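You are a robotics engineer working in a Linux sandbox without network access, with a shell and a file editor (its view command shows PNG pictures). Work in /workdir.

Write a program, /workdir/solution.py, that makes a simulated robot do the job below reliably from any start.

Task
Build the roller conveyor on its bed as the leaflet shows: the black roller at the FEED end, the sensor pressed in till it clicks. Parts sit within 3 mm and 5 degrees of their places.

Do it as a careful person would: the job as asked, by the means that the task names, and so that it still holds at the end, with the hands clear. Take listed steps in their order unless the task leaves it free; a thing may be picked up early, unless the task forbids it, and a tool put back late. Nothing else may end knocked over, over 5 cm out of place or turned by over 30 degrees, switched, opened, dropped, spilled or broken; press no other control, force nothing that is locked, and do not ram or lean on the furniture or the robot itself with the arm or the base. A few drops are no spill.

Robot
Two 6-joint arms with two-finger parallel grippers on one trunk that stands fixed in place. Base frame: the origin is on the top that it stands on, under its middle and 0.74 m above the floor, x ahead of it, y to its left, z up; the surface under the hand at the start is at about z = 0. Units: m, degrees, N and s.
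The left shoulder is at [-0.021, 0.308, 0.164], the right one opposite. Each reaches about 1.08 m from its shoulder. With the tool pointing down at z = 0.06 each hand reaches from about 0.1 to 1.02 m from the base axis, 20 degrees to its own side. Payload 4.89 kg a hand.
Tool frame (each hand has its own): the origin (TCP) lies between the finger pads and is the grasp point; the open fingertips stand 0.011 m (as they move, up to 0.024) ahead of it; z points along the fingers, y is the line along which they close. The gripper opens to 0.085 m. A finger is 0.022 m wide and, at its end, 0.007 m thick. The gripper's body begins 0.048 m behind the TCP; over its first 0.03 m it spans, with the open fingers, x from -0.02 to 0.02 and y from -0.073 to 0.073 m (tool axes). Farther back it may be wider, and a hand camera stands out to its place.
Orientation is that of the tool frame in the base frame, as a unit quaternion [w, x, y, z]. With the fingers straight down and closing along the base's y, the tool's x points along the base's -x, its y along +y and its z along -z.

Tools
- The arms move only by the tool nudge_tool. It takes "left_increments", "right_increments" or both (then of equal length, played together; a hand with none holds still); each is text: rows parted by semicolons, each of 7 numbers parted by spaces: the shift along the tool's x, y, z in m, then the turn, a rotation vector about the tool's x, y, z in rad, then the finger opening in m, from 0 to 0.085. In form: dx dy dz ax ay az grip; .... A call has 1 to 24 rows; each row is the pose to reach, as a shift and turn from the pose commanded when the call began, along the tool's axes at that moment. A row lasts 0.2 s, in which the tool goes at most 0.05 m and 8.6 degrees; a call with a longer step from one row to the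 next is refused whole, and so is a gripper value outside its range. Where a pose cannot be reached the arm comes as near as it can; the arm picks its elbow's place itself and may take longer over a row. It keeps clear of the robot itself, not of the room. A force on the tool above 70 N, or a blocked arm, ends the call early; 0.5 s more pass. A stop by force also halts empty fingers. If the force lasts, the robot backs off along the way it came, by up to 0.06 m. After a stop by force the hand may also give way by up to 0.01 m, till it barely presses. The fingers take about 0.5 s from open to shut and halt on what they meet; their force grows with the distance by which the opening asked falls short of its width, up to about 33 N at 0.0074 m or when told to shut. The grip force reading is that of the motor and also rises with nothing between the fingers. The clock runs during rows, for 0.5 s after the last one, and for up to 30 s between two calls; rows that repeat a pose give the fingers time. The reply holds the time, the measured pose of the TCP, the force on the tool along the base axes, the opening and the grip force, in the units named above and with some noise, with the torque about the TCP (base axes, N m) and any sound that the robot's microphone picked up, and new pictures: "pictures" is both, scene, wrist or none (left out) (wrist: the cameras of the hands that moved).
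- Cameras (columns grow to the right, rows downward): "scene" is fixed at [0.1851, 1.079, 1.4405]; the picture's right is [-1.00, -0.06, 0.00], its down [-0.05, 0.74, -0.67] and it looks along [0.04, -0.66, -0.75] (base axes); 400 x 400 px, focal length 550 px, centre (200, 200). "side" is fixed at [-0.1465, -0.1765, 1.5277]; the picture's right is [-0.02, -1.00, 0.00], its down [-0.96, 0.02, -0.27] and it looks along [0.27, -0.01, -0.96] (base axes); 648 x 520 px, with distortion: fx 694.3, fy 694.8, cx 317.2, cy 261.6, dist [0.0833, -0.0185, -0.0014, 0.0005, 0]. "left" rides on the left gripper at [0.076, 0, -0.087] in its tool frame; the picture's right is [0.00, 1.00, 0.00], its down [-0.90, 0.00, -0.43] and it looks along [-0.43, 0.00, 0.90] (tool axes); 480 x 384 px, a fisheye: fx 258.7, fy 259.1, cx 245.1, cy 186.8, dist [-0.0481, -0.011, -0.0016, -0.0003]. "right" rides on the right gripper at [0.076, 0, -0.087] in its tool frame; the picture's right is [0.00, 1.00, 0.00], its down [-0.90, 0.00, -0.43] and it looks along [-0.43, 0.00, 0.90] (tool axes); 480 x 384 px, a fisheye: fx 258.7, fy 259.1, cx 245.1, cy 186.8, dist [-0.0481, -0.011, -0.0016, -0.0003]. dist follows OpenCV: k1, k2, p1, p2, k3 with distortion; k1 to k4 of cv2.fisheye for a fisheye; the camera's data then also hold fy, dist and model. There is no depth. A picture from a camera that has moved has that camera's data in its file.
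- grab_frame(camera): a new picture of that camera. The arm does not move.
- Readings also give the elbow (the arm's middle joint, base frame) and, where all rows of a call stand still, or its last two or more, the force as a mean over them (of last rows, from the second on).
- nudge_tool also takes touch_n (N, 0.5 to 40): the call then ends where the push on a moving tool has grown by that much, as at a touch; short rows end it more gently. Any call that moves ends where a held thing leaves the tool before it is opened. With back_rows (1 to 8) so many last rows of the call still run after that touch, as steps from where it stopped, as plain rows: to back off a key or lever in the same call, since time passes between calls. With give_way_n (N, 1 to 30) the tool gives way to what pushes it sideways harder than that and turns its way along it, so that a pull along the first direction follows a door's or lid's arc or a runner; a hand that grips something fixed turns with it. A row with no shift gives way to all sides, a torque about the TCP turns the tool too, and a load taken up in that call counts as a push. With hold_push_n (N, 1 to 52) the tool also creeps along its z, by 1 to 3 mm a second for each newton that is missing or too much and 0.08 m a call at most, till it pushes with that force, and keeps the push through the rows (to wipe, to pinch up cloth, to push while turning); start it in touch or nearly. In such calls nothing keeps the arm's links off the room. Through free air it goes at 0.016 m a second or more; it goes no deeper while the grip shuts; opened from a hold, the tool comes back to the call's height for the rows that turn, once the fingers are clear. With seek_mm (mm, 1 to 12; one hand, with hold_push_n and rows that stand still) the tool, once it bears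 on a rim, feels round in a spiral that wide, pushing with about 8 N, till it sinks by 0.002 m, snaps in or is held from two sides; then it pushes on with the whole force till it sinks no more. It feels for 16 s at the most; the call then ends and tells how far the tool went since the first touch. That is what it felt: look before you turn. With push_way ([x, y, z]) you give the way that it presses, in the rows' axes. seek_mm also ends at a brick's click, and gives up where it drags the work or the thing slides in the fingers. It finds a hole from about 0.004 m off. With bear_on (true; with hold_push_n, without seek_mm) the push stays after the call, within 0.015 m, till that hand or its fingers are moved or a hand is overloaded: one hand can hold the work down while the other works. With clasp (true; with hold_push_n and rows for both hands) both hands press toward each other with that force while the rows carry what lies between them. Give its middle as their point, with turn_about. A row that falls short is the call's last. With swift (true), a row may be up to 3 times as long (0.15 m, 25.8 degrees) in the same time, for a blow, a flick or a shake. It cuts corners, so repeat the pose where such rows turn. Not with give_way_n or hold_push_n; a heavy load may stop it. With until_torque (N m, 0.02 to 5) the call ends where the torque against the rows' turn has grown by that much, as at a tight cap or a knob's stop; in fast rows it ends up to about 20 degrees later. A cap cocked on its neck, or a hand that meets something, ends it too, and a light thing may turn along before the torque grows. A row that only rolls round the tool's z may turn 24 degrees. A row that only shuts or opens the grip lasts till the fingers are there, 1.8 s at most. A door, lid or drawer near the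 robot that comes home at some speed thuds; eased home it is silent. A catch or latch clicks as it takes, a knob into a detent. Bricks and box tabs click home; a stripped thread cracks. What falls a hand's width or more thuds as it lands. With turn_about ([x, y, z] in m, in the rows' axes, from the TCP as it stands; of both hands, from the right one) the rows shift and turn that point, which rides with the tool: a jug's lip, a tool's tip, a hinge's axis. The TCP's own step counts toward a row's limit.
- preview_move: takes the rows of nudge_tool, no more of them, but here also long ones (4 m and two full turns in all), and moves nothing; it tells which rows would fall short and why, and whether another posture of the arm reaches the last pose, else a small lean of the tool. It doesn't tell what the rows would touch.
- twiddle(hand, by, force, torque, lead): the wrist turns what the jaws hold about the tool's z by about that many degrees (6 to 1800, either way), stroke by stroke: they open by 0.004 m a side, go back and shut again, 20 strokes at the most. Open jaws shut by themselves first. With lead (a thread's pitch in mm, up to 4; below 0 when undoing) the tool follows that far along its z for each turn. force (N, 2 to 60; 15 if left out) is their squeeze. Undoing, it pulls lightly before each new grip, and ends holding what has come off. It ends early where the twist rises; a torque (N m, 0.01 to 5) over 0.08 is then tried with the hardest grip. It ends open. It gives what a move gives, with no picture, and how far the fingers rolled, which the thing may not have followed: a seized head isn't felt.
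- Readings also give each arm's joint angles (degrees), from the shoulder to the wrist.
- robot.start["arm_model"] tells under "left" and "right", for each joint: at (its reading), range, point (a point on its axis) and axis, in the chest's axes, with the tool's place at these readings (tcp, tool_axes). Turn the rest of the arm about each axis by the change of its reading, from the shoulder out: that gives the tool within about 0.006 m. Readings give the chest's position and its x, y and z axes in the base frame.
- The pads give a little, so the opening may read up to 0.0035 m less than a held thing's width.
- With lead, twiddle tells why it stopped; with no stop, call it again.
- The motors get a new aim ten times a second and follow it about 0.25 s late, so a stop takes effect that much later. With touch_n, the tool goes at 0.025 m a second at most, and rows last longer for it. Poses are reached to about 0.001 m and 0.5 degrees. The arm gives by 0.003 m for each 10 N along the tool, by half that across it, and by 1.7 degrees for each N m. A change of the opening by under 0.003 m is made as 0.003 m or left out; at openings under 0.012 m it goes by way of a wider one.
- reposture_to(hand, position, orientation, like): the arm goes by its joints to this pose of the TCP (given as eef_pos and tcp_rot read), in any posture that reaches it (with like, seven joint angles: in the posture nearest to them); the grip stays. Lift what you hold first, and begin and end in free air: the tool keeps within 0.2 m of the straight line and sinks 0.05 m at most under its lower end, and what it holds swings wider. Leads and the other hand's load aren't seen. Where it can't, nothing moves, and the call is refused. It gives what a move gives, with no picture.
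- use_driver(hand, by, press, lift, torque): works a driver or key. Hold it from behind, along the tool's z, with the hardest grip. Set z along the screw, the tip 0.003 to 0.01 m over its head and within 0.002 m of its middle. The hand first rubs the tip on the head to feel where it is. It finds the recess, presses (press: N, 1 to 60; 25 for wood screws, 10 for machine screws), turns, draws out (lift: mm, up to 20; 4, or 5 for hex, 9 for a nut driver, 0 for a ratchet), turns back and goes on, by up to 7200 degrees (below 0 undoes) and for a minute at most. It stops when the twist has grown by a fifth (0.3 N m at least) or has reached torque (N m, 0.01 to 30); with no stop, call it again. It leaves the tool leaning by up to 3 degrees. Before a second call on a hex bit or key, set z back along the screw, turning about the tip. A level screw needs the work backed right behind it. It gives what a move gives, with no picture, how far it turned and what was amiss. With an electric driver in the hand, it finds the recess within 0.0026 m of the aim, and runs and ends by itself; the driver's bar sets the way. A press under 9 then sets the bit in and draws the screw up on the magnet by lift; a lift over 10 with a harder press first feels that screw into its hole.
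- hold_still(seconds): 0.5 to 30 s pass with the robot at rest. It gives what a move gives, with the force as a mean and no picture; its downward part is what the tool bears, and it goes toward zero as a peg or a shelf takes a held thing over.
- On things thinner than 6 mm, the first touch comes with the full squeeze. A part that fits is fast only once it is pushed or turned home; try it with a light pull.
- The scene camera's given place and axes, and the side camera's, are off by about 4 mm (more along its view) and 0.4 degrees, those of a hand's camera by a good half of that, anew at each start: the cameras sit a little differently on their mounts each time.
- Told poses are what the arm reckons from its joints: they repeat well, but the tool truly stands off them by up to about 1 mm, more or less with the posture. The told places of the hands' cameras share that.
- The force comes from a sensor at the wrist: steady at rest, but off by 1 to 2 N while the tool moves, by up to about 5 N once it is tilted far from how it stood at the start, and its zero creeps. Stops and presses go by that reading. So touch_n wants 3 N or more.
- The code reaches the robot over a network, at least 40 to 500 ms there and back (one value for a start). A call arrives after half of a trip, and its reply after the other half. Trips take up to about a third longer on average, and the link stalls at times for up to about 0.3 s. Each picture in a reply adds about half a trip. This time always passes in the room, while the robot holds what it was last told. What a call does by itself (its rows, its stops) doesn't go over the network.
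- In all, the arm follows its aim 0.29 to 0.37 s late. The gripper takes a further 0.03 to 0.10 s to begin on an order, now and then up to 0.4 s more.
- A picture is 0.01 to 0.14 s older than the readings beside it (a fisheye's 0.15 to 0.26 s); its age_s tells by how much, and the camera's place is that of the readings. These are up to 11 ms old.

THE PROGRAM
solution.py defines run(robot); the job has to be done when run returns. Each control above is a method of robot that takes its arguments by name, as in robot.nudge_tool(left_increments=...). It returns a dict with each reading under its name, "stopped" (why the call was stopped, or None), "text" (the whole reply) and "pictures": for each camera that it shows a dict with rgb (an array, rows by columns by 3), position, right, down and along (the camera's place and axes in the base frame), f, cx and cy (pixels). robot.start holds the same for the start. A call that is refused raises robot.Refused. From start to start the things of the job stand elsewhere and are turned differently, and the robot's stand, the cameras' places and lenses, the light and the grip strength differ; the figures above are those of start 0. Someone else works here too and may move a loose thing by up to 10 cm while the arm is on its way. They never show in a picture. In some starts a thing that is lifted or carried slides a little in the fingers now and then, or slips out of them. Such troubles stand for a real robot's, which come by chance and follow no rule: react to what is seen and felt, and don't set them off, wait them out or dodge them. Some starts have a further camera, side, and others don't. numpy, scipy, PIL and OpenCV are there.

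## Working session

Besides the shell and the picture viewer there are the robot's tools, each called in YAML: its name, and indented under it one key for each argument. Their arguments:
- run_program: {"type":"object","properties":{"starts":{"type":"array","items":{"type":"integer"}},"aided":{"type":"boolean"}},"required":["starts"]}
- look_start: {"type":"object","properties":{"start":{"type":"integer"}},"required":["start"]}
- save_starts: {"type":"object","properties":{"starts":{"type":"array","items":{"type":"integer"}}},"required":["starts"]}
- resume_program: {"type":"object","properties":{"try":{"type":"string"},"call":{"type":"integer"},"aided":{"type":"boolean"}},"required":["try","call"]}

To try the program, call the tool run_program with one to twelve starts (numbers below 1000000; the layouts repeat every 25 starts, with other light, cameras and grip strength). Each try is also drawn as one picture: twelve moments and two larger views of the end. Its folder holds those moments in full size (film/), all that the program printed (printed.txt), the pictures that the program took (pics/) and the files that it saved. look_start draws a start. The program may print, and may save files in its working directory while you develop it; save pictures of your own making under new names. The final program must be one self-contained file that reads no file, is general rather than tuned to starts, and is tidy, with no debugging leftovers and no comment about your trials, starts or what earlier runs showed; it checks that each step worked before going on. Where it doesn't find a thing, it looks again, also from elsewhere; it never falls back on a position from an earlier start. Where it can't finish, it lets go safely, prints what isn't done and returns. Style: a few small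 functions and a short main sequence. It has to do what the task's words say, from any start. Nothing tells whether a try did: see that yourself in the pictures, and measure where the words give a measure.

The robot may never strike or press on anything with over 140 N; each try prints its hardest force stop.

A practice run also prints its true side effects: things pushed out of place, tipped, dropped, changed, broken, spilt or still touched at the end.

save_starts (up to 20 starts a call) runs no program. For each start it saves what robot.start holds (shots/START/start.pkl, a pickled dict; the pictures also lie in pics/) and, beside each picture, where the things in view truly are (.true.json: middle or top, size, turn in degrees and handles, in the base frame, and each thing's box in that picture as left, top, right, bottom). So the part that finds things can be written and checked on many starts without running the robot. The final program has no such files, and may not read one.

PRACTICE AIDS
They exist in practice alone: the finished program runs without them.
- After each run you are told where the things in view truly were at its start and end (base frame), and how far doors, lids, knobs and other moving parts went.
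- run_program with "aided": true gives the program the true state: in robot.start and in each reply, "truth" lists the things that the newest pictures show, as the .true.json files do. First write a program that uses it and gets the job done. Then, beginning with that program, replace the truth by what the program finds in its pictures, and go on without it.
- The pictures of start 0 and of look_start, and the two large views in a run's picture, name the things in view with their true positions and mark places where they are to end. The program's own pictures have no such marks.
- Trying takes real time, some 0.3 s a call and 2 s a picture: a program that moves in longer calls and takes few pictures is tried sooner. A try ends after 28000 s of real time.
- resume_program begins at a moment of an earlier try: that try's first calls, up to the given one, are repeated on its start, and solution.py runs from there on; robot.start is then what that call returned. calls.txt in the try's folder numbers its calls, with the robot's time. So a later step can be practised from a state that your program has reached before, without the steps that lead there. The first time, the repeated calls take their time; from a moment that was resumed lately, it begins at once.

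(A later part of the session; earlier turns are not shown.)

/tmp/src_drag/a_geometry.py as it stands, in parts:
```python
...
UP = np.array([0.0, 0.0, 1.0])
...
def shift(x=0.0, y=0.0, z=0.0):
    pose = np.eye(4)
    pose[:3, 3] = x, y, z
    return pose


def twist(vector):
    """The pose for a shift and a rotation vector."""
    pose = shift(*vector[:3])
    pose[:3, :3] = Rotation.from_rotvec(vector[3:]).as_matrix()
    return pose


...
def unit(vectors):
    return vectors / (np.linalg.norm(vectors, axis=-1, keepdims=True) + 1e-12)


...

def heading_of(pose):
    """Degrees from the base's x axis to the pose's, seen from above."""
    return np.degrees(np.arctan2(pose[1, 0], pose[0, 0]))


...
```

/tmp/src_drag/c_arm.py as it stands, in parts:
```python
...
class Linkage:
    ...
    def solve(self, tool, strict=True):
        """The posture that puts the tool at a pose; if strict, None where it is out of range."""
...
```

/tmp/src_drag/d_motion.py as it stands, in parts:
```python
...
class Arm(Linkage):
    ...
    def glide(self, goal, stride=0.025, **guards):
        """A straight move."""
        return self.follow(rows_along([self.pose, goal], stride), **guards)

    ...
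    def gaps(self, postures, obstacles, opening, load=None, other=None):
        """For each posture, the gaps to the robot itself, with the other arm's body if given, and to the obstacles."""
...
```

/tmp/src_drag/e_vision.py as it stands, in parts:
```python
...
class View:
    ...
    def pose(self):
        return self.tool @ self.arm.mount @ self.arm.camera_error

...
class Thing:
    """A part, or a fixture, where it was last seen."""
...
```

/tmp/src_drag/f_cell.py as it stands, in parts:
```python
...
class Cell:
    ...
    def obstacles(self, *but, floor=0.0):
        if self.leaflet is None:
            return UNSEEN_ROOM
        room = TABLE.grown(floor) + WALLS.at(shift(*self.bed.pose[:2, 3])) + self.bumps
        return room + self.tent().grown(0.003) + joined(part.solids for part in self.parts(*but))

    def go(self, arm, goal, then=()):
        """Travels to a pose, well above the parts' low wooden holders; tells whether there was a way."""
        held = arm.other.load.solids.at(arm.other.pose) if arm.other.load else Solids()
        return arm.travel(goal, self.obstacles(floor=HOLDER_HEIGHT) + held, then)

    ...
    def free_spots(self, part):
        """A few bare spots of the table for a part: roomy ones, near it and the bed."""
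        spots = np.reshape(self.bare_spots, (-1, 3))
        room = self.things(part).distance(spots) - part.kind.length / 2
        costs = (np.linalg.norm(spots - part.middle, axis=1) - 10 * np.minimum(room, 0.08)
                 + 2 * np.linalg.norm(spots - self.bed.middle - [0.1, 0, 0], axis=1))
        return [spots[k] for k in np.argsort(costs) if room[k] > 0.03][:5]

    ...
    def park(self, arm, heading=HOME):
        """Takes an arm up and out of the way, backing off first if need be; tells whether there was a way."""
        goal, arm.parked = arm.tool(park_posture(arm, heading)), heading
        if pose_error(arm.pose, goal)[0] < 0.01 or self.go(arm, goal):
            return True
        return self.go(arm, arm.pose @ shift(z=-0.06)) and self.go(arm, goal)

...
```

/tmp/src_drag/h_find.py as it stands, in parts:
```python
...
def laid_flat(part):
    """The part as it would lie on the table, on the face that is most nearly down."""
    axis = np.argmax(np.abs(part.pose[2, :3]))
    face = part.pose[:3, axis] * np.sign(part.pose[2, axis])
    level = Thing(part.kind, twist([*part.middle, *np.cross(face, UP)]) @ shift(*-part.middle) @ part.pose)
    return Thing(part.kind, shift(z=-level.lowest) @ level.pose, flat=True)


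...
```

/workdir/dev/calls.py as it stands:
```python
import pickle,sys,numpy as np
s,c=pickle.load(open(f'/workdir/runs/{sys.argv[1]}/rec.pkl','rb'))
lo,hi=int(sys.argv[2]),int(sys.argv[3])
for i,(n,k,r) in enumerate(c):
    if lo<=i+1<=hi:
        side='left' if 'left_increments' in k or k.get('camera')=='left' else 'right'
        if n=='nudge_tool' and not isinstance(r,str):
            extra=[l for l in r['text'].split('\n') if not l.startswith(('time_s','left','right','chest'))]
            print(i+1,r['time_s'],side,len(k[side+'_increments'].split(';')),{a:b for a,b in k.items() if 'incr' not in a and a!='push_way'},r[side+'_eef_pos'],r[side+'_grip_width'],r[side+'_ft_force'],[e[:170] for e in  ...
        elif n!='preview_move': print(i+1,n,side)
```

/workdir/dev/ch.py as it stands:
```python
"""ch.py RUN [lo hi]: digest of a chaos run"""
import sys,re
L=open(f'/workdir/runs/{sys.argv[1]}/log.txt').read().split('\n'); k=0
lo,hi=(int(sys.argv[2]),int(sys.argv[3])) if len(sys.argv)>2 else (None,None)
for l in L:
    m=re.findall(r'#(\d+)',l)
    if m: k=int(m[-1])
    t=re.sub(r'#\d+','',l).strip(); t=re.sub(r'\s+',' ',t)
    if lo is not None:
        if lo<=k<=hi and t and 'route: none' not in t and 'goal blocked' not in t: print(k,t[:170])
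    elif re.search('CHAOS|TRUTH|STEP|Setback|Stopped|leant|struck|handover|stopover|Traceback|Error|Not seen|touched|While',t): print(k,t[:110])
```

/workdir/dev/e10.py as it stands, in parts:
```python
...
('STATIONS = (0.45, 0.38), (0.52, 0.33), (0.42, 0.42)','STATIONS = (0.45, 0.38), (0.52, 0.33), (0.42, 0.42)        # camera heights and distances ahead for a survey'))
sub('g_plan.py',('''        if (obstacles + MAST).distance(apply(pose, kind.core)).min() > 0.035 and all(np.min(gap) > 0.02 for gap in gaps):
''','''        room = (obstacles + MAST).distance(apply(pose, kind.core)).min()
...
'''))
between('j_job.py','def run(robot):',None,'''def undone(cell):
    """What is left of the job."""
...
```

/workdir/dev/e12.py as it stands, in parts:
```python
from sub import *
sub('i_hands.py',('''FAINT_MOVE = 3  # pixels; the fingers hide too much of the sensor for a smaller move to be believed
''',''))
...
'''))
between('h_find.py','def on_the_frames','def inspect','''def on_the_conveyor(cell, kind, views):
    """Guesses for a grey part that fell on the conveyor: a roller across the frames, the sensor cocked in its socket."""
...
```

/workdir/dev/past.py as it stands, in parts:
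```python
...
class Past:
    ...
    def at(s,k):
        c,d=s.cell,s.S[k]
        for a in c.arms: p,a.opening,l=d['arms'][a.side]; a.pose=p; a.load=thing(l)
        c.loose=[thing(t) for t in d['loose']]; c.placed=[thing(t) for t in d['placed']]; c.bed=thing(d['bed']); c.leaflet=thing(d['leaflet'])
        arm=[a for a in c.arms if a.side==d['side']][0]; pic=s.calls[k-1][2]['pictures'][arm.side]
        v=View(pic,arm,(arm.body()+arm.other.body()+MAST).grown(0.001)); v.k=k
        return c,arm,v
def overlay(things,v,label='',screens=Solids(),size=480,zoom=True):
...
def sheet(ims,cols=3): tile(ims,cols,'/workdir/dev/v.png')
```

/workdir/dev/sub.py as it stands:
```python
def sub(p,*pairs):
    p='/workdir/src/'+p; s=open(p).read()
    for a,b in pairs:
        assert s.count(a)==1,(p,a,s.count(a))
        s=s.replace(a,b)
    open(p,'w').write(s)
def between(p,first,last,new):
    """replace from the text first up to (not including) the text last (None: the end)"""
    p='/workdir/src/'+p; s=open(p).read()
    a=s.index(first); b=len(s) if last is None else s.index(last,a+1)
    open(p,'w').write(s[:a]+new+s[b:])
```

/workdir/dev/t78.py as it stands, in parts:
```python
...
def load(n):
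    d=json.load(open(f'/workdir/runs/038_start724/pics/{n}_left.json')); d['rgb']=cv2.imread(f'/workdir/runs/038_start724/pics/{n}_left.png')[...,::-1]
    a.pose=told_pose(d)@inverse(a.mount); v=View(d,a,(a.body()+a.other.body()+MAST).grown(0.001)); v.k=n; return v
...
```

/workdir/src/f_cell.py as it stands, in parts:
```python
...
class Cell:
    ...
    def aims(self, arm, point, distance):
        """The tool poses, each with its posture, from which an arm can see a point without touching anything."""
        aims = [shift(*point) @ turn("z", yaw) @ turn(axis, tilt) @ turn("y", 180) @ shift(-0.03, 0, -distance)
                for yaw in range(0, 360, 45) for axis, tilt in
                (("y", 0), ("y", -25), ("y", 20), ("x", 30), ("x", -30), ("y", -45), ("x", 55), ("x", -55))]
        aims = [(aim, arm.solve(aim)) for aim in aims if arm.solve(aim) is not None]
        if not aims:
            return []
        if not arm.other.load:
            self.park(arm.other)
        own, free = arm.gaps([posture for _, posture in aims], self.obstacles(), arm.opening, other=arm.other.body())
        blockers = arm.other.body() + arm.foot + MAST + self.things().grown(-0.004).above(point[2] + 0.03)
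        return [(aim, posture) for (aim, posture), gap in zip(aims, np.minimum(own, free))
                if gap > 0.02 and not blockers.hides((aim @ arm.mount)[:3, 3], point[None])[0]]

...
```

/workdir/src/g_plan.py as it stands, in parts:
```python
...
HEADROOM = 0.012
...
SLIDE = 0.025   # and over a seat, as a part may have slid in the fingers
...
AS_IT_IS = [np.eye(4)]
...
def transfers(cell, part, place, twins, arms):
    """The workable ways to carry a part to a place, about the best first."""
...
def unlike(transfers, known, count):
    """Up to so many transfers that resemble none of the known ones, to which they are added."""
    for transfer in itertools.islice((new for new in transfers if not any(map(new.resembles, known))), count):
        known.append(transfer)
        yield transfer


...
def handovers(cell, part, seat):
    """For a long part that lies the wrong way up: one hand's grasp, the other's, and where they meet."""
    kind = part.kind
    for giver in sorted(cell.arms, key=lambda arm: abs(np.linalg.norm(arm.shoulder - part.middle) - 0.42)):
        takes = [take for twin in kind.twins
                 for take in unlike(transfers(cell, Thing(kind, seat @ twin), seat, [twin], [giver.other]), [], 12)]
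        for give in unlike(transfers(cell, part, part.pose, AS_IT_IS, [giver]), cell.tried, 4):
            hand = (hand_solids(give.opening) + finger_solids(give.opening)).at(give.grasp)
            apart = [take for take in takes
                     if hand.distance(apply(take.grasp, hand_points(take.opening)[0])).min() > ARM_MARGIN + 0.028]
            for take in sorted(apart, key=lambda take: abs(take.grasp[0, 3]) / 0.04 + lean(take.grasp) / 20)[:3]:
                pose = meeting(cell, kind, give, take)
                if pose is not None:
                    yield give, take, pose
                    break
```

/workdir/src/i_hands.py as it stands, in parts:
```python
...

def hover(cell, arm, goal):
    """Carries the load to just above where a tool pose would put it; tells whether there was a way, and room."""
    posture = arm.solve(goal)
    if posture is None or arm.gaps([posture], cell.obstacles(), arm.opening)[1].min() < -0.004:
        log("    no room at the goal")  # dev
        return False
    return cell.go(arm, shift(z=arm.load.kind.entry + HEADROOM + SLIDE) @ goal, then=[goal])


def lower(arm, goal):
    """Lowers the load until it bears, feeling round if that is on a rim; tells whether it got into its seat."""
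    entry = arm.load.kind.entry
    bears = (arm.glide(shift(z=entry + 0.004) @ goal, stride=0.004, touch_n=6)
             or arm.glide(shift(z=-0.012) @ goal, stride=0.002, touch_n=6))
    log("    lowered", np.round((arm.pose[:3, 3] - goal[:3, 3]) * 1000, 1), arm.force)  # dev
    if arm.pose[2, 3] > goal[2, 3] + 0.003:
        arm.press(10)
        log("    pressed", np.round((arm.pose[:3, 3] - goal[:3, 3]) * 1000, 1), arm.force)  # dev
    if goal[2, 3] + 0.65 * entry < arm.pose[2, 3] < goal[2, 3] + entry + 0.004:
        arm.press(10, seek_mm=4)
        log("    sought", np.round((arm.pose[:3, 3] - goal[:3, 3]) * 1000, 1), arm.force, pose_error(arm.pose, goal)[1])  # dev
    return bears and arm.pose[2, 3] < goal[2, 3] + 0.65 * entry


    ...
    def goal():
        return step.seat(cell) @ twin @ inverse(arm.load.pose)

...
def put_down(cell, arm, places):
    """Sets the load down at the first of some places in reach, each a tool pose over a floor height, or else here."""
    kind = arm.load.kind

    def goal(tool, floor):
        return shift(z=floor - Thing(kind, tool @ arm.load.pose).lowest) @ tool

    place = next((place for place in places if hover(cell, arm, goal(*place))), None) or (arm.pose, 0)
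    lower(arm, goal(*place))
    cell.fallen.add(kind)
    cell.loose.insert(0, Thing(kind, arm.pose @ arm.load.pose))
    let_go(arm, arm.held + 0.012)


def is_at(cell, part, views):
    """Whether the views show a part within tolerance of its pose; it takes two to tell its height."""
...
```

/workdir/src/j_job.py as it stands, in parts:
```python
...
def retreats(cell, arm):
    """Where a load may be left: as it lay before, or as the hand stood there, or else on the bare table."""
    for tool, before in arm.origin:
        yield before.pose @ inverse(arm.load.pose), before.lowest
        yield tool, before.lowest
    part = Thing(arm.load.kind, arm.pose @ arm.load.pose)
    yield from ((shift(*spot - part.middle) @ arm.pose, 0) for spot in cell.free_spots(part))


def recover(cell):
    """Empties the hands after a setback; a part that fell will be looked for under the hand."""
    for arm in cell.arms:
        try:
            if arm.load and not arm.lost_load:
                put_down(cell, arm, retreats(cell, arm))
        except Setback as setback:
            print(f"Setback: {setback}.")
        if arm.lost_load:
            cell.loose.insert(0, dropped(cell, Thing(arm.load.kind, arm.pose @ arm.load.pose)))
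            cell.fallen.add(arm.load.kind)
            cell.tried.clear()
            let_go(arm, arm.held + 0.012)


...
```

run_program:
  starts: [807,808,809,810,811,812,813]

```text
start 807: the program ran to its end; ended at 770 s after 456 calls; force stops 0; side effects: none; picture: runs/044_start807/film.png
truly, at the start (base frame, m): side frame middle [0.402, -0.3, 0.039], turned -102.0 degrees; guide rail middle [0.08, -0.222, 0.008], turned 124.0 degrees; side frame middle [0.455, -0.311, 0.039], turned -102.0 degrees; guide rail middle [0.258, -0.258, 0.008], turned -82.0 degrees; drive roller middle [0.151, 0.301, 0.012], turned -36.0 degrees; roller middle [0.296, 0.311, 0.018], turned -85.0 degrees; roller middle [0.299, 0.271, 0.018], turned -85.0 degrees; roller middle [0.244, 0.552, 0.012], turned 124.0 degrees; roller middle [0.285, 0.43, 0.018], turned -85.0 degrees; roller middle [0.289, 0.391, 0.018], turned -85.0 degrees; sensor arch middle [0.532, 0.436, 0.058], turned 167.0 degrees; end stop middle [0.459, 0.204, 0.044], turned 15.0 degrees; counting sensor middle [0.391, 0.25, 0.012], turned -164.0 degrees; leaflet middle [0.622, 0.007, 0.133], turned -88.0 degrees; arch stand middle [0.41, 0.415, 0.009], turned 0.0 degrees; frame rack middle [0.428, -0.305, 0.009], turned -102.0 degrees
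truly, at the end (base frame, m): side frame middle [0.35, 0.051, 0.043], turned -90.0 degrees; guide rail middle [0.271, 0.051, 0.07], turned 90.0 degrees; side frame middle [0.27, 0.051, 0.043], turned -90.0 degrees; guide rail middle [0.35, 0.051, 0.07], turned 90.0 degrees; drive roller middle [0.309, 0.15, 0.051], turned -90.0 degrees; roller middle [0.311, -0.009, 0.051], turned -90.0 degrees; roller middle [0.31, 0.111, 0.051], turned -90.0 degrees; roller middle [0.31, -0.049, 0.051], turned 90.0 degrees; roller middle [0.31, 0.071, 0.051], turned -90.0 degrees; roller middle [0.31, 0.031, 0.051], turned -90.0 degrees; sensor arch middle [0.31, 0.01, 0.07], turned 90.0 degrees; end stop middle [0.31, -0.096, 0.048], turned 90.0 degrees; counting sensor middle [0.31, 0.01, 0.135], turned -91.0 degrees; arch stand middle [0.41, 0.415, 0.009], turned 0.0 degrees; frame rack middle [0.428, -0.305, 0.009], turned -102.0 degrees
MB 404 cpu 69 setbacks 1 [] The conveyor is built; the sensor has clicked.

start 808: the program ran to its end; ended at 1010 s after 530 calls; force stops 0; side effects: none; picture: runs/044_start808/film.png
truly, at the start (base frame, m): side frame middle [0.383, -0.233, 0.039], turned -78.0 degrees; guide rail middle [0.183, -0.293, 0.008], turned 112.0 degrees; side frame middle [0.436, -0.221, 0.039], turned -78.0 degrees; guide rail middle [0.283, -0.262, 0.008], turned -87.0 degrees; drive roller middle [0.2, 0.395, 0.018], turned -82.0 degrees; roller middle [0.206, 0.356, 0.018], turned -82.0 degrees; roller middle [0.212, 0.316, 0.018], turned -82.0 degrees; roller middle [0.182, 0.514, 0.018], turned -82.0 degrees; roller middle [0.188, 0.474, 0.018], turned -82.0 degrees; roller middle [0.194, 0.435, 0.018], turned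 -82.0 degrees; sensor arch middle [0.305, 0.656, 0.058], turned -114.0 degrees; end stop middle [0.471, 0.194, 0.044], turned 14.0 degrees; counting sensor middle [0.496, 0.312, 0.012], turned 104.0 degrees; frame rack middle [0.41, -0.227, 0.009], turned -78.0 degrees; leaflet middle [0.629, 0.1, 0.133], turned -90.0 degrees
truly, at the end (base frame, m): side frame middle [0.27, 0.1, 0.043], turned 90.0 degrees; guide rail middle [0.35, 0.101, 0.07], turned 90.0 degrees; side frame middle [0.35, 0.1, 0.043], turned 90.0 degrees; guide rail middle [0.27, 0.099, 0.07], turned -90.0 degrees; drive roller middle [0.311, 0.2, 0.051], turned -89.0 degrees; roller middle [0.309, 0.0, 0.051], turned -89.0 degrees; roller middle [0.31, 0.16, 0.051], turned -89.0 degrees; roller middle [0.31, 0.08, 0.051], turned -89.0 degrees; roller middle [0.309, 0.12, 0.051], turned -89.0 degrees; roller middle [0.31, 0.04, 0.051], turned -89.0 degrees; sensor arch middle [0.31, 0.06, 0.07], turned 90.0 degrees; end stop middle [0.31, -0.046, 0.048], turned 90.0 degrees; counting sensor middle [0.31, 0.06, 0.135], turned -90.0 degrees; arch stand middle [0.41, 0.465, 0.009], turned 0.0 degrees
MB 403 cpu 128 setbacks 5 [] The conveyor is built; the sensor has clicked.

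start 809: the program ran to its end; ended at 874 s after 531 calls; force stops 0; side effects: none; picture: runs/044_start809/film.png
truly, at the start (base frame, m): side frame middle [0.267, -0.466, 0.039], turned -85.0 degrees; guide rail middle [0.187, -0.499, 0.008], turned 92.0 degrees; side frame middle [0.321, -0.462, 0.039], turned -85.0 degrees; guide rail middle [-0.002, -0.221, 0.008], turned -110.0 degrees; drive roller middle [0.252, 0.194, 0.018], turned -89.0 degrees; roller middle [0.253, 0.154, 0.018], turned -89.0 degrees; roller middle [0.253, 0.114, 0.018], turned -89.0 degrees; roller middle [0.035, 0.203, 0.012], turned 132.0 degrees; roller middle [0.251, 0.274, 0.018], turned -89.0 degrees; roller middle [0.251, 0.234, 0.018], turned -89.0 degrees; sensor arch middle [0.491, 0.235, 0.058], turned 95.0 degrees; end stop middle [0.41, -0.005, 0.044], turned 0.0 degrees; counting sensor middle [0.39, 0.085, 0.012], turned -145.0 degrees; leaflet middle [0.571, -0.076, 0.133], turned -87.0 degrees; slotted block middle [0.41, -0.005, 0.009], turned 0.0 degrees; arch stand middle [0.36, 0.265, 0.009], turned 0.0 degrees
truly, at the end (base frame, m): side frame middle [0.3, -0.1, 0.043], turned -90.0 degrees; guide rail middle [0.22, -0.099, 0.07], turned -90.0 degrees; side frame middle [0.22, -0.1, 0.043], turned 90.0 degrees; guide rail middle [0.3, -0.1, 0.07], turned -90.0 degrees; drive roller middle [0.26, 0.001, 0.051], turned -90.0 degrees; roller middle [0.26, -0.159, 0.051], turned -90.0 degrees; roller middle [0.26, -0.119, 0.051], turned -90.0 degrees; roller middle [0.26, -0.199, 0.051], turned 90.0 degrees; roller middle [0.26, -0.039, 0.051], turned -90.0 degrees; roller middle [0.261, -0.079, 0.051], turned -90.0 degrees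; sensor arch middle [0.26, -0.14, 0.07], turned 90.0 degrees; end stop middle [0.26, -0.246, 0.048], turned -90.0 degrees; counting sensor middle [0.26, -0.14, 0.135], turned 90.0 degrees; arch stand middle [0.36, 0.265, 0.009], turned 0.0 degrees; frame rack middle [0.294, -0.464, 0.009], turned -85.0 degrees
MB 405 cpu 56 setbacks 0 [] The conveyor is built; the sensor has clicked.

start 810: the program ran to its end; ended at 1232 s after 598 calls; force stops 0; side effects: none; picture: runs/044_start810/film.png
truly, at the start (base frame, m): side frame middle [0.362, -0.308, 0.039], turned -100.0 degrees; guide rail middle [0.139, -0.196, 0.008], turned 111.0 degrees; side frame middle [0.415, -0.317, 0.039], turned -100.0 degrees; guide rail middle [0.295, -0.281, 0.008], turned -89.0 degrees; drive roller middle [0.269, 0.389, 0.018], turned -96.0 degrees; roller middle [0.264, 0.35, 0.018], turned -96.0 degrees; roller middle [0.406, 0.272, 0.012], turned -88.0 degrees; roller middle [0.373, 0.568, 0.012], turned 19.0 degrees; roller middle [0.278, 0.469, 0.018], turned -96.0 degrees; roller middle [0.273, 0.429, 0.018], turned -96.0 degrees; sensor arch middle [0.456, 0.516, 0.058], turned -125.0 degrees; end stop middle [0.438, 0.181, 0.044], turned -2.0 degrees; counting sensor middle [0.533, 0.282, 0.012], turned 86.0 degrees; leaflet middle [0.617, 0.013, 0.133], turned -95.0 degrees; frame rack middle [0.389, -0.312, 0.009], turned -100.0 degrees; conveyor bed middle [0.31, 0.05, 0.012], turned -90.0 degrees
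truly, at the end (base frame, m): side frame middle [0.27, 0.05, 0.043], turned 90.0 degrees; guide rail middle [0.351, 0.051, 0.07], turned 90.0 degrees; side frame middle [0.35, 0.05, 0.043], turned -90.0 degrees; guide rail middle [0.27, 0.049, 0.07], turned -90.0 degrees; drive roller middle [0.31, 0.15, 0.051], turned 91.0 degrees; roller middle [0.311, 0.03, 0.051], turned 91.0 degrees; roller middle [0.31, -0.01, 0.051], turned -89.0 degrees; roller middle [0.31, -0.05, 0.051], turned 90.0 degrees; roller middle [0.31, 0.11, 0.051], turned -89.0 degrees; roller middle [0.31, 0.07, 0.051], turned -89.0 degrees; sensor arch middle [0.31, 0.01, 0.07], turned -90.0 degrees; end stop middle [0.31, -0.096, 0.048], turned 90.0 degrees; counting sensor middle [0.31, 0.01, 0.135], turned -90.0 degrees; arch stand middle [0.41, 0.415, 0.009], turned 0.0 degrees; frame rack middle [0.389, -0.312, 0.009], turned -100.0 degrees
MB 422 cpu 105 setbacks 2 [] The conveyor is built; the sensor has clicked.

start 811: the program ran to its end; ended at 980 s after 456 calls; force stops 0; side effects: none; picture: runs/044_start811/film.png
truly, at the start (base frame, m): side frame middle [0.407, -0.3, 0.039], turned -76.0 degrees; guide rail middle [0.119, -0.229, 0.008], turned -125.0 degrees; side frame middle [0.46, -0.286, 0.039], turned -76.0 degrees; guide rail middle [0.281, -0.269, 0.008], turned -101.0 degrees; drive roller middle [0.243, 0.353, 0.018], turned -91.0 degrees; roller middle [0.242, 0.313, 0.018], turned -91.0 degrees; roller middle [0.242, 0.273, 0.018], turned -91.0 degrees; roller middle [0.212, 0.594, 0.012], turned -58.0 degrees; roller middle [0.244, 0.433, 0.018], turned -91.0 degrees; roller middle [0.244, 0.393, 0.018], turned -91.0 degrees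; sensor arch middle [0.452, 0.344, 0.062], turned 40.0 degrees; end stop middle [0.489, 0.101, 0.044], turned 22.0 degrees; counting sensor middle [0.441, 0.201, 0.012], turned 24.0 degrees; leaflet middle [0.635, 0.063, 0.133], turned -90.0 degrees; slotted block middle [0.489, 0.101, 0.009], turned 22.0 degrees; arch stand middle [0.424, 0.401, 0.009], turned -7.0 degrees
truly, at the end (base frame, m): side frame middle [0.27, 0.05, 0.043], turned 90.0 degrees; guide rail middle [0.351, 0.05, 0.07], turned -90.0 degrees; side frame middle [0.35, 0.05, 0.043], turned 90.0 degrees; guide rail middle [0.27, 0.051, 0.07], turned -90.0 degrees; drive roller middle [0.311, 0.15, 0.051], turned 90.0 degrees; roller middle [0.311, -0.01, 0.051], turned -90.0 degrees; roller middle [0.311, 0.11, 0.051], turned -90.0 degrees; roller middle [0.309, -0.05, 0.051], turned -90.0 degrees; roller middle [0.311, 0.071, 0.051], turned 90.0 degrees; roller middle [0.312, 0.031, 0.051], turned 90.0 degrees; sensor arch middle [0.31, 0.01, 0.07], turned 90.0 degrees; end stop middle [0.31, -0.096, 0.048], turned 90.0 degrees; counting sensor middle [0.31, 0.01, 0.135], turned -90.0 degrees; arch stand middle [0.424, 0.401, 0.009], turned -7.0 degrees; frame rack middle [0.433, -0.293, 0.009], turned -76.0 degrees
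MB 403 cpu 59 setbacks 0 [] The conveyor is built; the sensor has clicked.

start 812: the program ran to its end; ended at 924 s after 436 calls; force stops 0; side effects: none; picture: runs/044_start812/film.png
truly, at the start (base frame, m): side frame middle [0.314, -0.307, 0.039], turned -92.0 degrees; guide rail middle [0.125, -0.236, 0.008], turned 177.0 degrees; side frame middle [0.368, -0.309, 0.039], turned -92.0 degrees; guide rail middle [0.149, 0.027, 0.008], turned 77.0 degrees; drive roller middle [0.205, 0.356, 0.018], turned -93.0 degrees; roller middle [0.203, 0.316, 0.018], turned -93.0 degrees; roller middle [0.201, 0.276, 0.018], turned -93.0 degrees; roller middle [0.317, 0.604, 0.012], turned 113.0 degrees; roller middle [0.21, 0.435, 0.018], turned -93.0 degrees; roller middle [0.207, 0.396, 0.018], turned -93.0 degrees; sensor arch middle [0.388, 0.414, 0.058], turned -145.0 degrees; end stop middle [0.464, 0.199, 0.044], turned -26.0 degrees; counting sensor middle [0.489, 0.295, 0.012], turned 128.0 degrees; leaflet middle [0.63, 0.06, 0.133], turned -88.0 degrees; conveyor bed middle [0.31, 0.05, 0.012], turned -90.0 degrees; slotted block middle [0.464, 0.199, 0.009], turned -26.0 degrees
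truly, at the end (base frame, m): side frame middle [0.27, 0.05, 0.043], turned 90.0 degrees; guide rail middle [0.271, 0.051, 0.07], turned 90.0 degrees; side frame middle [0.35, 0.05, 0.043], turned 90.0 degrees; guide rail middle [0.35, 0.051, 0.07], turned 90.0 degrees; drive roller middle [0.31, 0.15, 0.051], turned 90.0 degrees; roller middle [0.311, -0.009, 0.051], turned -90.0 degrees; roller middle [0.311, 0.11, 0.051], turned -90.0 degrees; roller middle [0.31, -0.05, 0.051], turned 90.0 degrees; roller middle [0.31, 0.071, 0.051], turned 90.0 degrees; roller middle [0.31, 0.031, 0.051], turned -90.0 degrees; sensor arch middle [0.31, 0.01, 0.07], turned -90.0 degrees; end stop middle [0.31, -0.096, 0.048], turned -90.0 degrees; counting sensor middle [0.31, 0.01, 0.135], turned -90.0 degrees; arch stand middle [0.381, 0.35, 0.009], turned 7.0 degrees; frame rack middle [0.341, -0.308, 0.009], turned -92.0 degrees
MB 392 cpu 79 setbacks 0 [] The conveyor is built; the sensor has clicked.

start 813: the program ran to its end; ended at 858 s after 460 calls; force stops 0; side effects: none; picture: runs/044_start813/film.png
truly, at the start (base frame, m): side frame middle [0.413, -0.363, 0.039], turned -103.0 degrees; guide rail middle [0.293, -0.386, 0.008], turned 81.0 degrees; side frame middle [0.466, -0.375, 0.039], turned -103.0 degrees; guide rail middle [0.162, -0.249, 0.008], turned 89.0 degrees; drive roller middle [0.228, 0.255, 0.018], turned -74.0 degrees; roller middle [0.239, 0.216, 0.018], turned -74.0 degrees; roller middle [0.25, 0.178, 0.018], turned -74.0 degrees; roller middle [0.418, 0.49, 0.012], turned 56.0 degrees; roller middle [0.206, 0.332, 0.018], turned -74.0 degrees; roller middle [0.217, 0.293, 0.018], turned -74.0 degrees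; sensor arch middle [0.563, 0.278, 0.058], turned 15.0 degrees; end stop middle [0.452, 0.091, 0.044], turned 30.0 degrees; counting sensor middle [0.444, 0.179, 0.012], turned -95.0 degrees; leaflet middle [0.635, -0.086, 0.133], turned -89.0 degrees; slotted block middle [0.452, 0.091, 0.009], turned 30.0 degrees; arch stand middle [0.41, 0.315, 0.009], turned 0.0 degrees
truly, at the end (base frame, m): side frame middle [0.35, -0.05, 0.043], turned -90.0 degrees; guide rail middle [0.35, -0.05, 0.07], turned 90.0 degrees; side frame middle [0.27, -0.05, 0.043], turned -90.0 degrees; guide rail middle [0.27, -0.049, 0.07], turned 90.0 degrees; drive roller middle [0.309, 0.051, 0.051], turned -90.0 degrees; roller middle [0.31, -0.109, 0.051], turned -90.0 degrees; roller middle [0.311, 0.011, 0.051], turned -90.0 degrees; roller middle [0.31, -0.149, 0.051], turned 90.0 degrees; roller middle [0.311, -0.069, 0.051], turned -90.0 degrees; roller middle [0.31, -0.029, 0.051], turned -90.0 degrees; sensor arch middle [0.31, -0.09, 0.07], turned 90.0 degrees; end stop middle [0.31, -0.196, 0.048], turned 90.0 degrees; counting sensor middle [0.31, -0.09, 0.135], turned 90.0 degrees; frame rack middle [0.44, -0.369, 0.009], turned -103.0 degrees; arch stand middle [0.41, 0.315, 0.009], turned 0.0 degrees
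MB 390 cpu 63 setbacks 1 [] The conveyor is built; the sensor has clicked.
```

```bash
cd /workdir; for s in 807 808 809 810 813; do echo == $s; python dev/ch.py 044_start$s | grep -v "STEP DONE" | cut -c1-130; done
```

```text
== 807
277 handover [ 0.44 -0.3 0.11] [-0. 0. 0.028]
281 Setback: the fingers did not get hold of the guide rail.
== 808
244 Setback: the silver roller does not go into its seat.
244 Setback: the silver roller slipped out of the fingers.
267 Setback: the silver roller slipped out of the fingers.
339 Setback: the guide rail is no longer where it was seen.
362 Setback: the guide rail slipped out of the fingers.
== 809
== 810
95 Setback: the side frame slipped out of the fingers.
113 handover [ 0.44 -0.3 0.11] [0.04 0. 0.047]
129 Setback: the side frame is no longer where it was seen.
129 NOTE the left forearm leant on something, up to 77 N
129 NOTE the left forearm leant on something, up to 51 N
129 NOTE the left forearm leant on something, up to 42 N
129 NOTE the left forearm leant on something, up to 42 N
149 handover [ 0.36 -0.3 0.11] [-0.04 0. 0.055]
== 813
329 Setback: the guide rail slipped out of the fingers.
```

```bash
cd /workdir && python dev/ch.py 044_start810 96 150 | cut -c1-170; python dev/calls.py 044_start810 118 140 | cut -c1-260 | sed "s/'head pan, tilt: [^']*',\?//"
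```

```text
107 look side frame [0.27 0.05 0.043] 0.19 2 [([0.318, 0.042, 0.024], 0.77)]
113 look side frame [0.318 0.042 0.024] 0.19 2 [([0.318, 0.041, 0.023], 0.8)]
113 lookalikes [-0.0, -0.4, -0.0, -1.0, -0.0, -0.1] 0.80 0.79 False
113 handover [ 0.44 -0.3 0.11] [0.04 0. 0.047]
113 left lean 4 0.0245 0.0245 0.3 [-0.09 0.02 0. ]
117 hover [-0.0, 2.0, 0.3, 1.3, 0.1, 0.3] support 0.85
117 confirm side frame support 0.85 share 0.98
117 grip 0.02 [-0.1, 0.2, -1.0, 0.2, -0.0, -0.0] [-0.6 0.6 4.1]
122 in hand [-0.2, -0.4, 0.8, 0.6, 3.1, 0.0] support 0.79 evidence 176 views 1
125 in hand [-0.1, 0.2, -2.8, 0.1, 3.0, -0.1] support 0.31 evidence -12 views 1
129 hover [0.1, 0.9, 0.9, 1.1, 1.0, 0.5] support 0.21
129 confirm side frame support 0.21 share 0.05
129 Setback: the side frame is no longer where it was seen.
129 no room at the goal
129 no room at the goal
129 no room at the goal
129 no room at the goal
129 no room at the goal
129 STOP left stopped in row 6 (left hand): the arm was blocked (forearm on something outside); the commanded pose is now the measured one [ 0.3513 -0.3338 0.0788] 0.0204
129 NOTE the left forearm leant on something, up to 77 N
129 lowered [-1.4 -4.3 63. ] [-5.7 -2.3 0.1]
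129 NOTE the left forearm leant on something, up to 51 N
129 pressed [-0.3 -6.3 54. ] [-5.6 -2.8 1.1]
129 NOTE the left forearm leant on something, up to 42 N
129 NOTE the left forearm leant on something, up to 42 N
143 look side frame [ 0.45 -0.325 0.083] 0.19 2 [([0.447, -0.326, 0.015], 0.85)]
149 look side frame [ 0.447 -0.326 0.015] 0.19 2 [([0.447, -0.326, 0.016], 0.85)]
149 lookalikes [0.2, -1.3, 0.2, -2.0, -0.0, -0.2] 0.85 0.85 False
149 handover [ 0.36 -0.3 0.11] [-0.04 0. 0.055]
149 right lean 6 0.058 0.058 0.3 [0.06 0.02 0.032]
118 246.6 left 5 {'touch_n': 6} [0.2832, -0.0455, 0.0785] 0.0248 [-0.6, -0.5, 0.9] []
119 249.7 left 11 {'touch_n': 6} [0.2834, -0.0471, 0.0488] 0.0252 [-0.8, -0.4, 3.6] []
120 251.8 left 4 {} [0.2835, -0.047, 0.0491] 0.02 [-0.6, 0.6, 4.1] []
121 254.3 left 8 {} [0.2827, -0.0476, 0.0782] 0.02 [-0.6, 0.1, -1.3] []
122 grab_frame left
124 260.4 left 19 {} [0.3527, -0.3296, 0.1233] 0.0204 [-5.0, -2.7, 0.8] []
125 grab_frame left
126 263.4 right 4 {} [0.4604, -0.4025, 0.4206] 0.0318 [0.3, 0.3, 0.6] []
128 269.3 right 23 {} [0.504, -0.3319, 0.1804] 0.0318 [0.6, 0.5, 3.0] []
129 grab_frame right
130 273.8 left 14 {'touch_n': 6} [0.3527, -0.3299, 0.0721] 0.0204 [-5.3, -3.1, 0.7] []
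131 276.7 left 13 {'touch_n': 6} [0.3513, -0.3338, 0.0788] 0.0204 [-5.7, -2.3, 0.1] ['the left forearm leant on something, up to 77 N',  'hardest press of base, trunk or arm so far: 75 N', 'stops so far: 1', 'stopped in row 6 (lef
132 279.3 left 8 {'hold_push_n': 10} [0.3524, -0.3358, 0.0698] 0.0204 [-5.6, -2.8, 1.1] ['the left forearm leant on something, up to 51 N',  'hardest press of base, trunk or arm so far: 75 N', 'stops so far: 1']
133 281.2 left 4 {} [0.3519, -0.336, 0.0699] 0.0314 [-5.2, -2.4, 2.0] ['the left forearm leant on something, up to 42 N',  'hardest press of base, trunk or arm so far: 75 N', 'stops so far: 1']
134 283.9 left 8 {} [0.3329, -0.3027, 0.0884] 0.0314 [-5.0, -2.7, 1.7] ['the left forearm leant on something, up to 42 N',  'hardest press of base, trunk or arm so far: 75 N', 'stops so far: 1']
136 288.3 left 15 {} [0.607, 0.0352, 0.2959] 0.0314 [-2.7, -1.3, 0.7] [ 'hardest press of base, trunk or arm so far: 75 N', 'stops so far: 1']
137 292.0 left 14 {} [0.4584, 0.4034, 0.4202] 0.0314 [0.3, -0.4, 0.3] [ 'hardest press of base, trunk or arm so far: 75 N', 'stops so far: 1']
139 295.4 right 10 {} [0.4281, -0.3462, 0.2774] 0.0318 [0.1, 0.1, 0.6] [ 'hardest press of base, trunk or arm so far: 75 N', 'stops so far: 1']
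140 grab_frame right
```

```bash
cd /workdir && grep -n "" runs/044_start810/log.txt | sed 's/ *#[0-9]*//g' | awk '/no longer where/{f=1} f{print; if(++n>12) exit}' | cut -c1-200; cd dev && cat > t82.py <<'EOF'
from past import *
P=Past('044_start810'); ims=[]
for k in (122,125,129):
    c,a,v=P.at(k); L=c.arms[0]; t=Thing(L.load.kind,L.pose@L.load.pose); ims.append(overlay([t],v,zoom=False,size=420))
sheet(ims,3)
EOF
python t82.py
```

```text
38:Setback: the side frame is no longer where it was seen.
39:    route: goal blocked 0.04 0.0036
40:    route: goal blocked 0.04 0.0024
41:    no room at the goal
42:    no room at the goal
43:    no room at the goal
44:    no room at the goal
45:    no room at the goal
46:    STOP left stopped in row 6 (left hand): the arm was blocked (forearm on something outside); the commanded pose is now the measured one [ 0.3513 -0.3338  0.0788] 0.0204
47:    NOTE the left forearm leant on something, up to 77 N
48:    lowered [-1.4 -4.3 63. ] [-5.7 -2.3  0.1]
49:    NOTE the left forearm leant on something, up to 51 N
50:    pressed [-0.3 -6.3 54. ] [-5.6 -2.8  1.1]
```

View /workdir/dev/v.png

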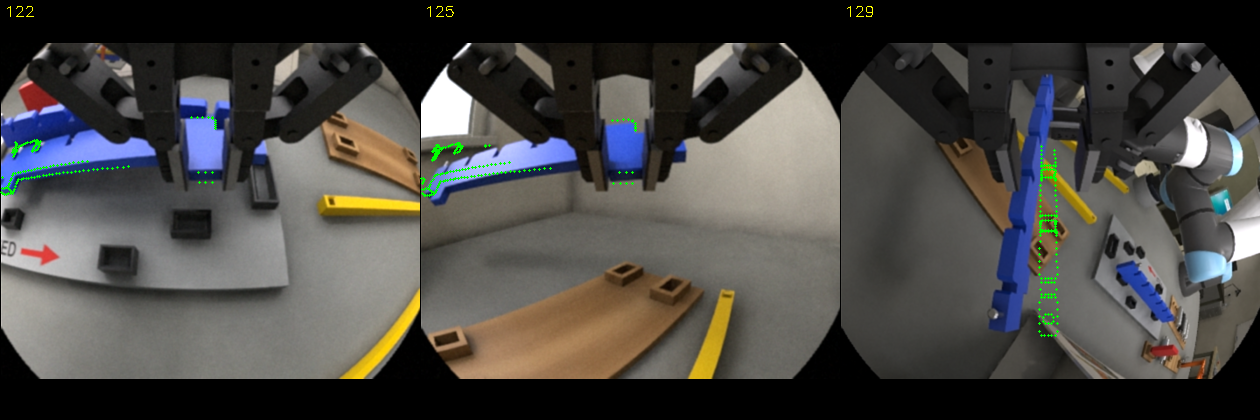

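```bash
cd /workdir && cat > /tmp/e3.py <<'EOF'
import sys; sys.path.insert(0,'/workdir/dev')
from sub import *
sub('g_plan.py',
('''        for give in unlike(transfers(cell, part, part.pose, AS_IT_IS, [giver]), cell.tried, 4):
''','''        across = (give for give in transfers(cell, part, part.pose, AS_IT_IS, [giver]) if abs(give.grasp[0, 1]) < 0.5)
        for give in unlike(across, cell.tried, 4):
'''))
between('i_hands.py','def hover(','def lower(','''def has_room(cell, arm, tool):
    posture = arm.solve(tool)
    return posture is not None and arm.gaps([posture], cell.obstacles(), arm.opening)[1].min() > -0.004


def hover(cell, arm, goal):
    """Carries the load to just above where a tool pose would put it; tells whether there was room, and a way."""
    above = shift(z=arm.load.kind.entry + HEADROOM + SLIDE) @ goal
    return has_room(cell, arm, goal) and cell.go(arm, above, then=[goal])


''')
sub('i_hands.py',
('''    place = next((place for place in places if hover(cell, arm, goal(*place))), None) or (arm.pose, 0)
    lower(arm, goal(*place))
''','''    place = next((place for place in places if hover(cell, arm, goal(*place))), None)
    if place:
        lower(arm, goal(*place))
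    else:
        below = (shift(z=-0.005 * count) @ arm.pose for count in itertools.count(1))
        lowest = [arm.pose, *itertools.takewhile(lambda tool: has_room(cell, arm, tool), below)][-1]
        arm.glide(lowest, stride=0.004, touch_n=6)
'''))
sub('j_job.py',
('''    part = Thing(arm.load.kind, arm.pose @ arm.load.pose)
    yield from ((shift(*spot - part.middle) @ arm.pose, 0) for spot in cell.free_spots(part))
''','''    for tool in arm.pose, levelled(arm.pose, -arm.pose[:3, 2], arm.pose[:3, 3]):
        part = Thing(arm.load.kind, tool @ arm.load.pose)
        yield from ((shift(*spot - part.middle) @ tool, 0) for spot in cell.free_spots(part))
'''),
('''                put_down(cell, arm, retreats(cell, arm))
''','''                if not arm.other.load:
                    cell.park(arm.other, arm.other.parked)
                put_down(cell, arm, retreats(cell, arm))
'''))
sub('a_geometry.py',('''def heading_of(pose):''','''def levelled(pose, direction, pivot):
    """The pose turned about a pivot, the shortest way, until a direction that goes with it points up."""
    spin = unit(np.cross(direction, UP)) * np.arccos(np.clip(direction[2], -1, 1))
    return twist([*pivot, *spin]) @ shift(*-pivot) @ pose


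def heading_of(pose):'''))
sub('h_find.py',('''    face = part.pose[:3, axis] * np.sign(part.pose[2, axis])
    level = Thing(part.kind, twist([*part.middle, *np.cross(face, UP)]) @ shift(*-part.middle) @ part.pose)
''','''    level = Thing(part.kind, levelled(part.pose, part.pose[:3, axis] * np.sign(part.pose[2, axis]), part.middle))
'''))
EOF
python /tmp/e3.py; python dev/ch.py 044_start807 268 296 | cut -c1-150;  python dev/ch.py 044_start808 215 375 | grep -v "bed \[" | cut -c1-150
```

```text
269 bed [-0.2, -0.3, 0.1, -0.0, 0.0, 0.0] 0.71
269 placed silver roller [-0.6, 0.0, 0.7, -0.0, -0.1, 0.2] 1.0 support 0.89
269 STEP DONE silver roller calls 26 drops 0
269 guide rail
277 look guide rail [ 0.081 -0.222 0.011] 0.19 2 [([0.08, -0.222, 0.009], 0.75)]
277 lookalikes [-2.2, 9.9, 4.8, 89.1, 0.1, -0.1] 0.75 0.68 True
277 handover [ 0.44 -0.3 0.11] [-0. 0. 0.028]
277 right lean 0 0.038 0.038 0.3 [0.09 0.021 0.008]
281 hover [0.4, 0.0, 0.1, 0.0, 0.0, 0.0] support 0.52
281 confirm guide rail support 0.52 share 0.67
281 grip 0.0118 [0.1, -0.0, -0.0, -0.1, 0.1, -0.3] [-0.4 -0.2 0.3]
281 Setback: the fingers did not get hold of the guide rail.
292 look guide rail [ 0.257 -0.256 0.008] 0.19 2 [([0.258, -0.258, 0.008], 0.8)]
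292 lookalikes [-0.2, -0.4, -0.1, -3.2, 0.3, 0.1] 0.80 0.78 True
292 right lean 0 0.034 0.034 0.3 [-0. 0. 0.031]
215 in hand [0.2, 0.0, -0.2, -0.0, -0.0, 0.1] support 0.70 evidence 82 views 1
215 lowered [-0. -0.6 -0.5] [-1. -0.1 1.7]
222 placed silver roller [0.2, 0.0, -0.2, 0.0, 0.1, 0.0] 0.3 support 0.90
222 STEP DONE silver roller calls 26 drops 0
222 silver roller
228 look silver roller [0.194 0.435 0.017] 0.14 2 [([0.195, 0.434, 0.018], 0.86)]
228 lookalikes [0.0, -0.1, 0.2, 0.0, 0.0, 0.0] 0.86 0.87 False
228 left lean 30 0.046 0.0285 0.3 [ 0.009 -0. 0.016]
232 hover [-0.4, -0.3, 0.6, 0.0, -0.4, -0.2] support 0.69
232 confirm silver roller support 0.69 share 0.45
232 grip 0.024 [0.6, 0.3, -0.4, 0.0, 0.3, -0.1] [-1.3 -0.7 1.5]
237 in hand [-0.0, -0.0, -0.1, -0.0, 3.0, -0.0] support 0.21 evidence -31 views 1
241 in hand [-1.1, 0.2, -2.1, 0.1, -0.1, 0.1] support 0.11 evidence -29 views 1
244 in hand [-4.4, 0.3, 0.3, 0.0, 40.4, -0.0] support 0.62 evidence 66 views 2
244 no room at the goal
244 Setback: the silver roller does not go into its seat.
244 no room at the goal
244 STOP left stopped in row 5 (left hand): the held thing left the tool; the commanded pose is now the measured one [0.2978 0.3934 0.1259] 0.0
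244 Setback: the silver roller slipped out of the fingers.
257 look silver roller [0.291 0.4 0.032] 0.14 2 [([0.331, 0.317, 0.012], 0.71)]
263 look silver roller [0.331 0.317 0.012] 0.14 2 [([0.331, 0.318, 0.012], 0.76)]
263 lookalikes [0.0, -0.0, 0.1, 0.0, 0.0, -0.0] 0.76 0.76 False
263 left lean 0 0.046 0.0285 0.3 [-0. 0. 0.015]
267 hover [-1.8, -0.7, -0.6, -0.0, 0.3, -0.8] support 0.78
267 confirm silver roller support 0.78 share 0.56
267 grip 0.0236 [-0.2, 0.2, 0.2, -0.0, -0.2, 0.0] [-1.4 0.1 1.2]
267 STOP left stopped in row 8 (left hand): the held thing left the tool; the commanded pose is now the measured one [0.3325 0.3163 0.0574] 0.0
267 Setback: the silver roller slipped out of the fingers.
279 look silver roller [0.332 0.316 0.01 ] 0.14 2 [([0.333, 0.316, 0.01], 0.66)]
279 lookalikes [-0.0, -0.0, -0.0, 0.0, 0.0, -0.1] 0.66 0.67 False
279 left lean 0 0.046 0.0285 0.3 [-0. -0. 0.015]
283 hover [-0.1, -0.5, 1.4, -0.0, 0.7, 0.3] support 0.79
283 confirm silver roller support 0.79 share 0.54
283 grip 0.0236 [-0.2, 0.1, 0.4, -0.2, -0.1, 0.1] [-0.9 -0.1 0.2]
288 in hand [-0.2, 0.3, -1.2, 0.0, 2.9, 0.1] support 0.79 evidence 97 views 1
291 in hand [0.4, 0.4, -1.1, 0.0, -0.1, 0.3] support 0.84 evidence 95 views 1
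291 lowered [ 0.1 -0.1 1.9] [-1. 0. 0.9]
298 placed silver roller [0.2, 0.1, 0.5, -0.0, 0.0, -0.3] 0.6 support 0.81
298 STEP DONE silver roller calls 76 drops 0
298 silver roller
304 look silver roller [0.207 0.355 0.019] 0.14 2 [([0.207, 0.354, 0.019], 0.8), ([0.147, 0.386, 0.032], 0.5)]
304 lookalikes [0.1, 0.0, -0.1, 0.0, -0.4, -0.2] 0.80 0.82 False
304 left lean 30 0.031 0.0285 0.3 [-0. -0.012 0.021]
308 hover [-0.2, -0.3, -0.3, -0.0, -0.0, 0.1] support 0.75
308 confirm silver roller support 0.75 share 0.59
308 grip 0.024 [0.2, 0.4, 2.6, -0.1, -0.2, 0.2] [-1.1 -0.7 0.5]
313 in hand [-0.3, 0.5, -0.3, -0.0, 0.2, -0.1] support 0.87 evidence 104 views 1
316 in hand [0.0, 0.2, -0.4, -0.0, 0.1, 0.2] support 0.83 evidence 105 views 1
316 lowered [0.1 0.5 0.4] [-0.7 -0.3 -0.6]
323 placed silver roller [-0.9, -0.3, 0.4, 0.0, 0.0, -0.3] 1.1 support 0.87
323 STEP DONE silver roller calls 25 drops 0
323 guide rail
331 look guide rail [ 0.182 -0.293 0.01 ] 0.19 2 [([0.183, -0.293, 0.01], 0.81)]
331 lookalikes [-1.0, 1.0, -1.8, 2.6, -0.1, -0.1] 0.81 0.74 True
331 left lean 15 0.034 0.034 -0.5 [0.006 0. 0.03 ]
331 left lean 15 0.034 0.034 -0.5 [0.006 0. 0.03 ]
331 right lean 45 0.019 0.034 0.3 [0.018 0. 0.026]
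339 hover [0.5, -0.5, -0.0, 0.0, 0.0, -0.1] support 0.04
339 confirm guide rail support 0.04 share 0.00
339 Setback: the guide rail is no longer where it was seen.
345 look guide rail [ 0.183 -0.294 0.008] 0.19 2 [([0.173, -0.223, 0.008], 0.4)]
351 look guide rail [ 0.183 -0.294 0.008] 0.3 2 [([0.17, -0.217, 0.008], 0.56)]
357 look guide rail [ 0.17 -0.217 0.008] 0.19 2 [([0.167, -0.21, 0.008], 0.83)]
357 lookalikes [0.2, -0.1, 0.1, -0.8, 0.0, -0.0] 0.83 0.85 True
357 right lean 15 0.034 0.034 0.3 [0.006 0. 0.03 ]
362 hover [-1.1, 0.6, -0.0, 0.0, 0.0, 0.2] support 0.71
362 confirm guide rail support 0.71 share 0.98
362 grip 0.0121 [-0.2, 0.2, 0.7, -0.2, 0.0, 0.3] [-1.5 -0.2 0.6]
362 STOP right stopped in row 8 (right hand): the held thing left the tool; the commanded pose is now the measured one [ 0.1648 -0.2064 0.0588] 0.0
362 Setback: the guide rail slipped out of the fingers.
374 look guide rail [ 0.167 -0.212 0.006] 0.19 2 [([0.162, -0.212, 0.009], 0.79)]
374 lookalikes [0.0, 0.3, -0.5, 1.6, -0.2, -0.0] 0.79 0.76 True
374 right lean 15 0.034 0.034 0.3 [0.006 0. 0.03 ]
```

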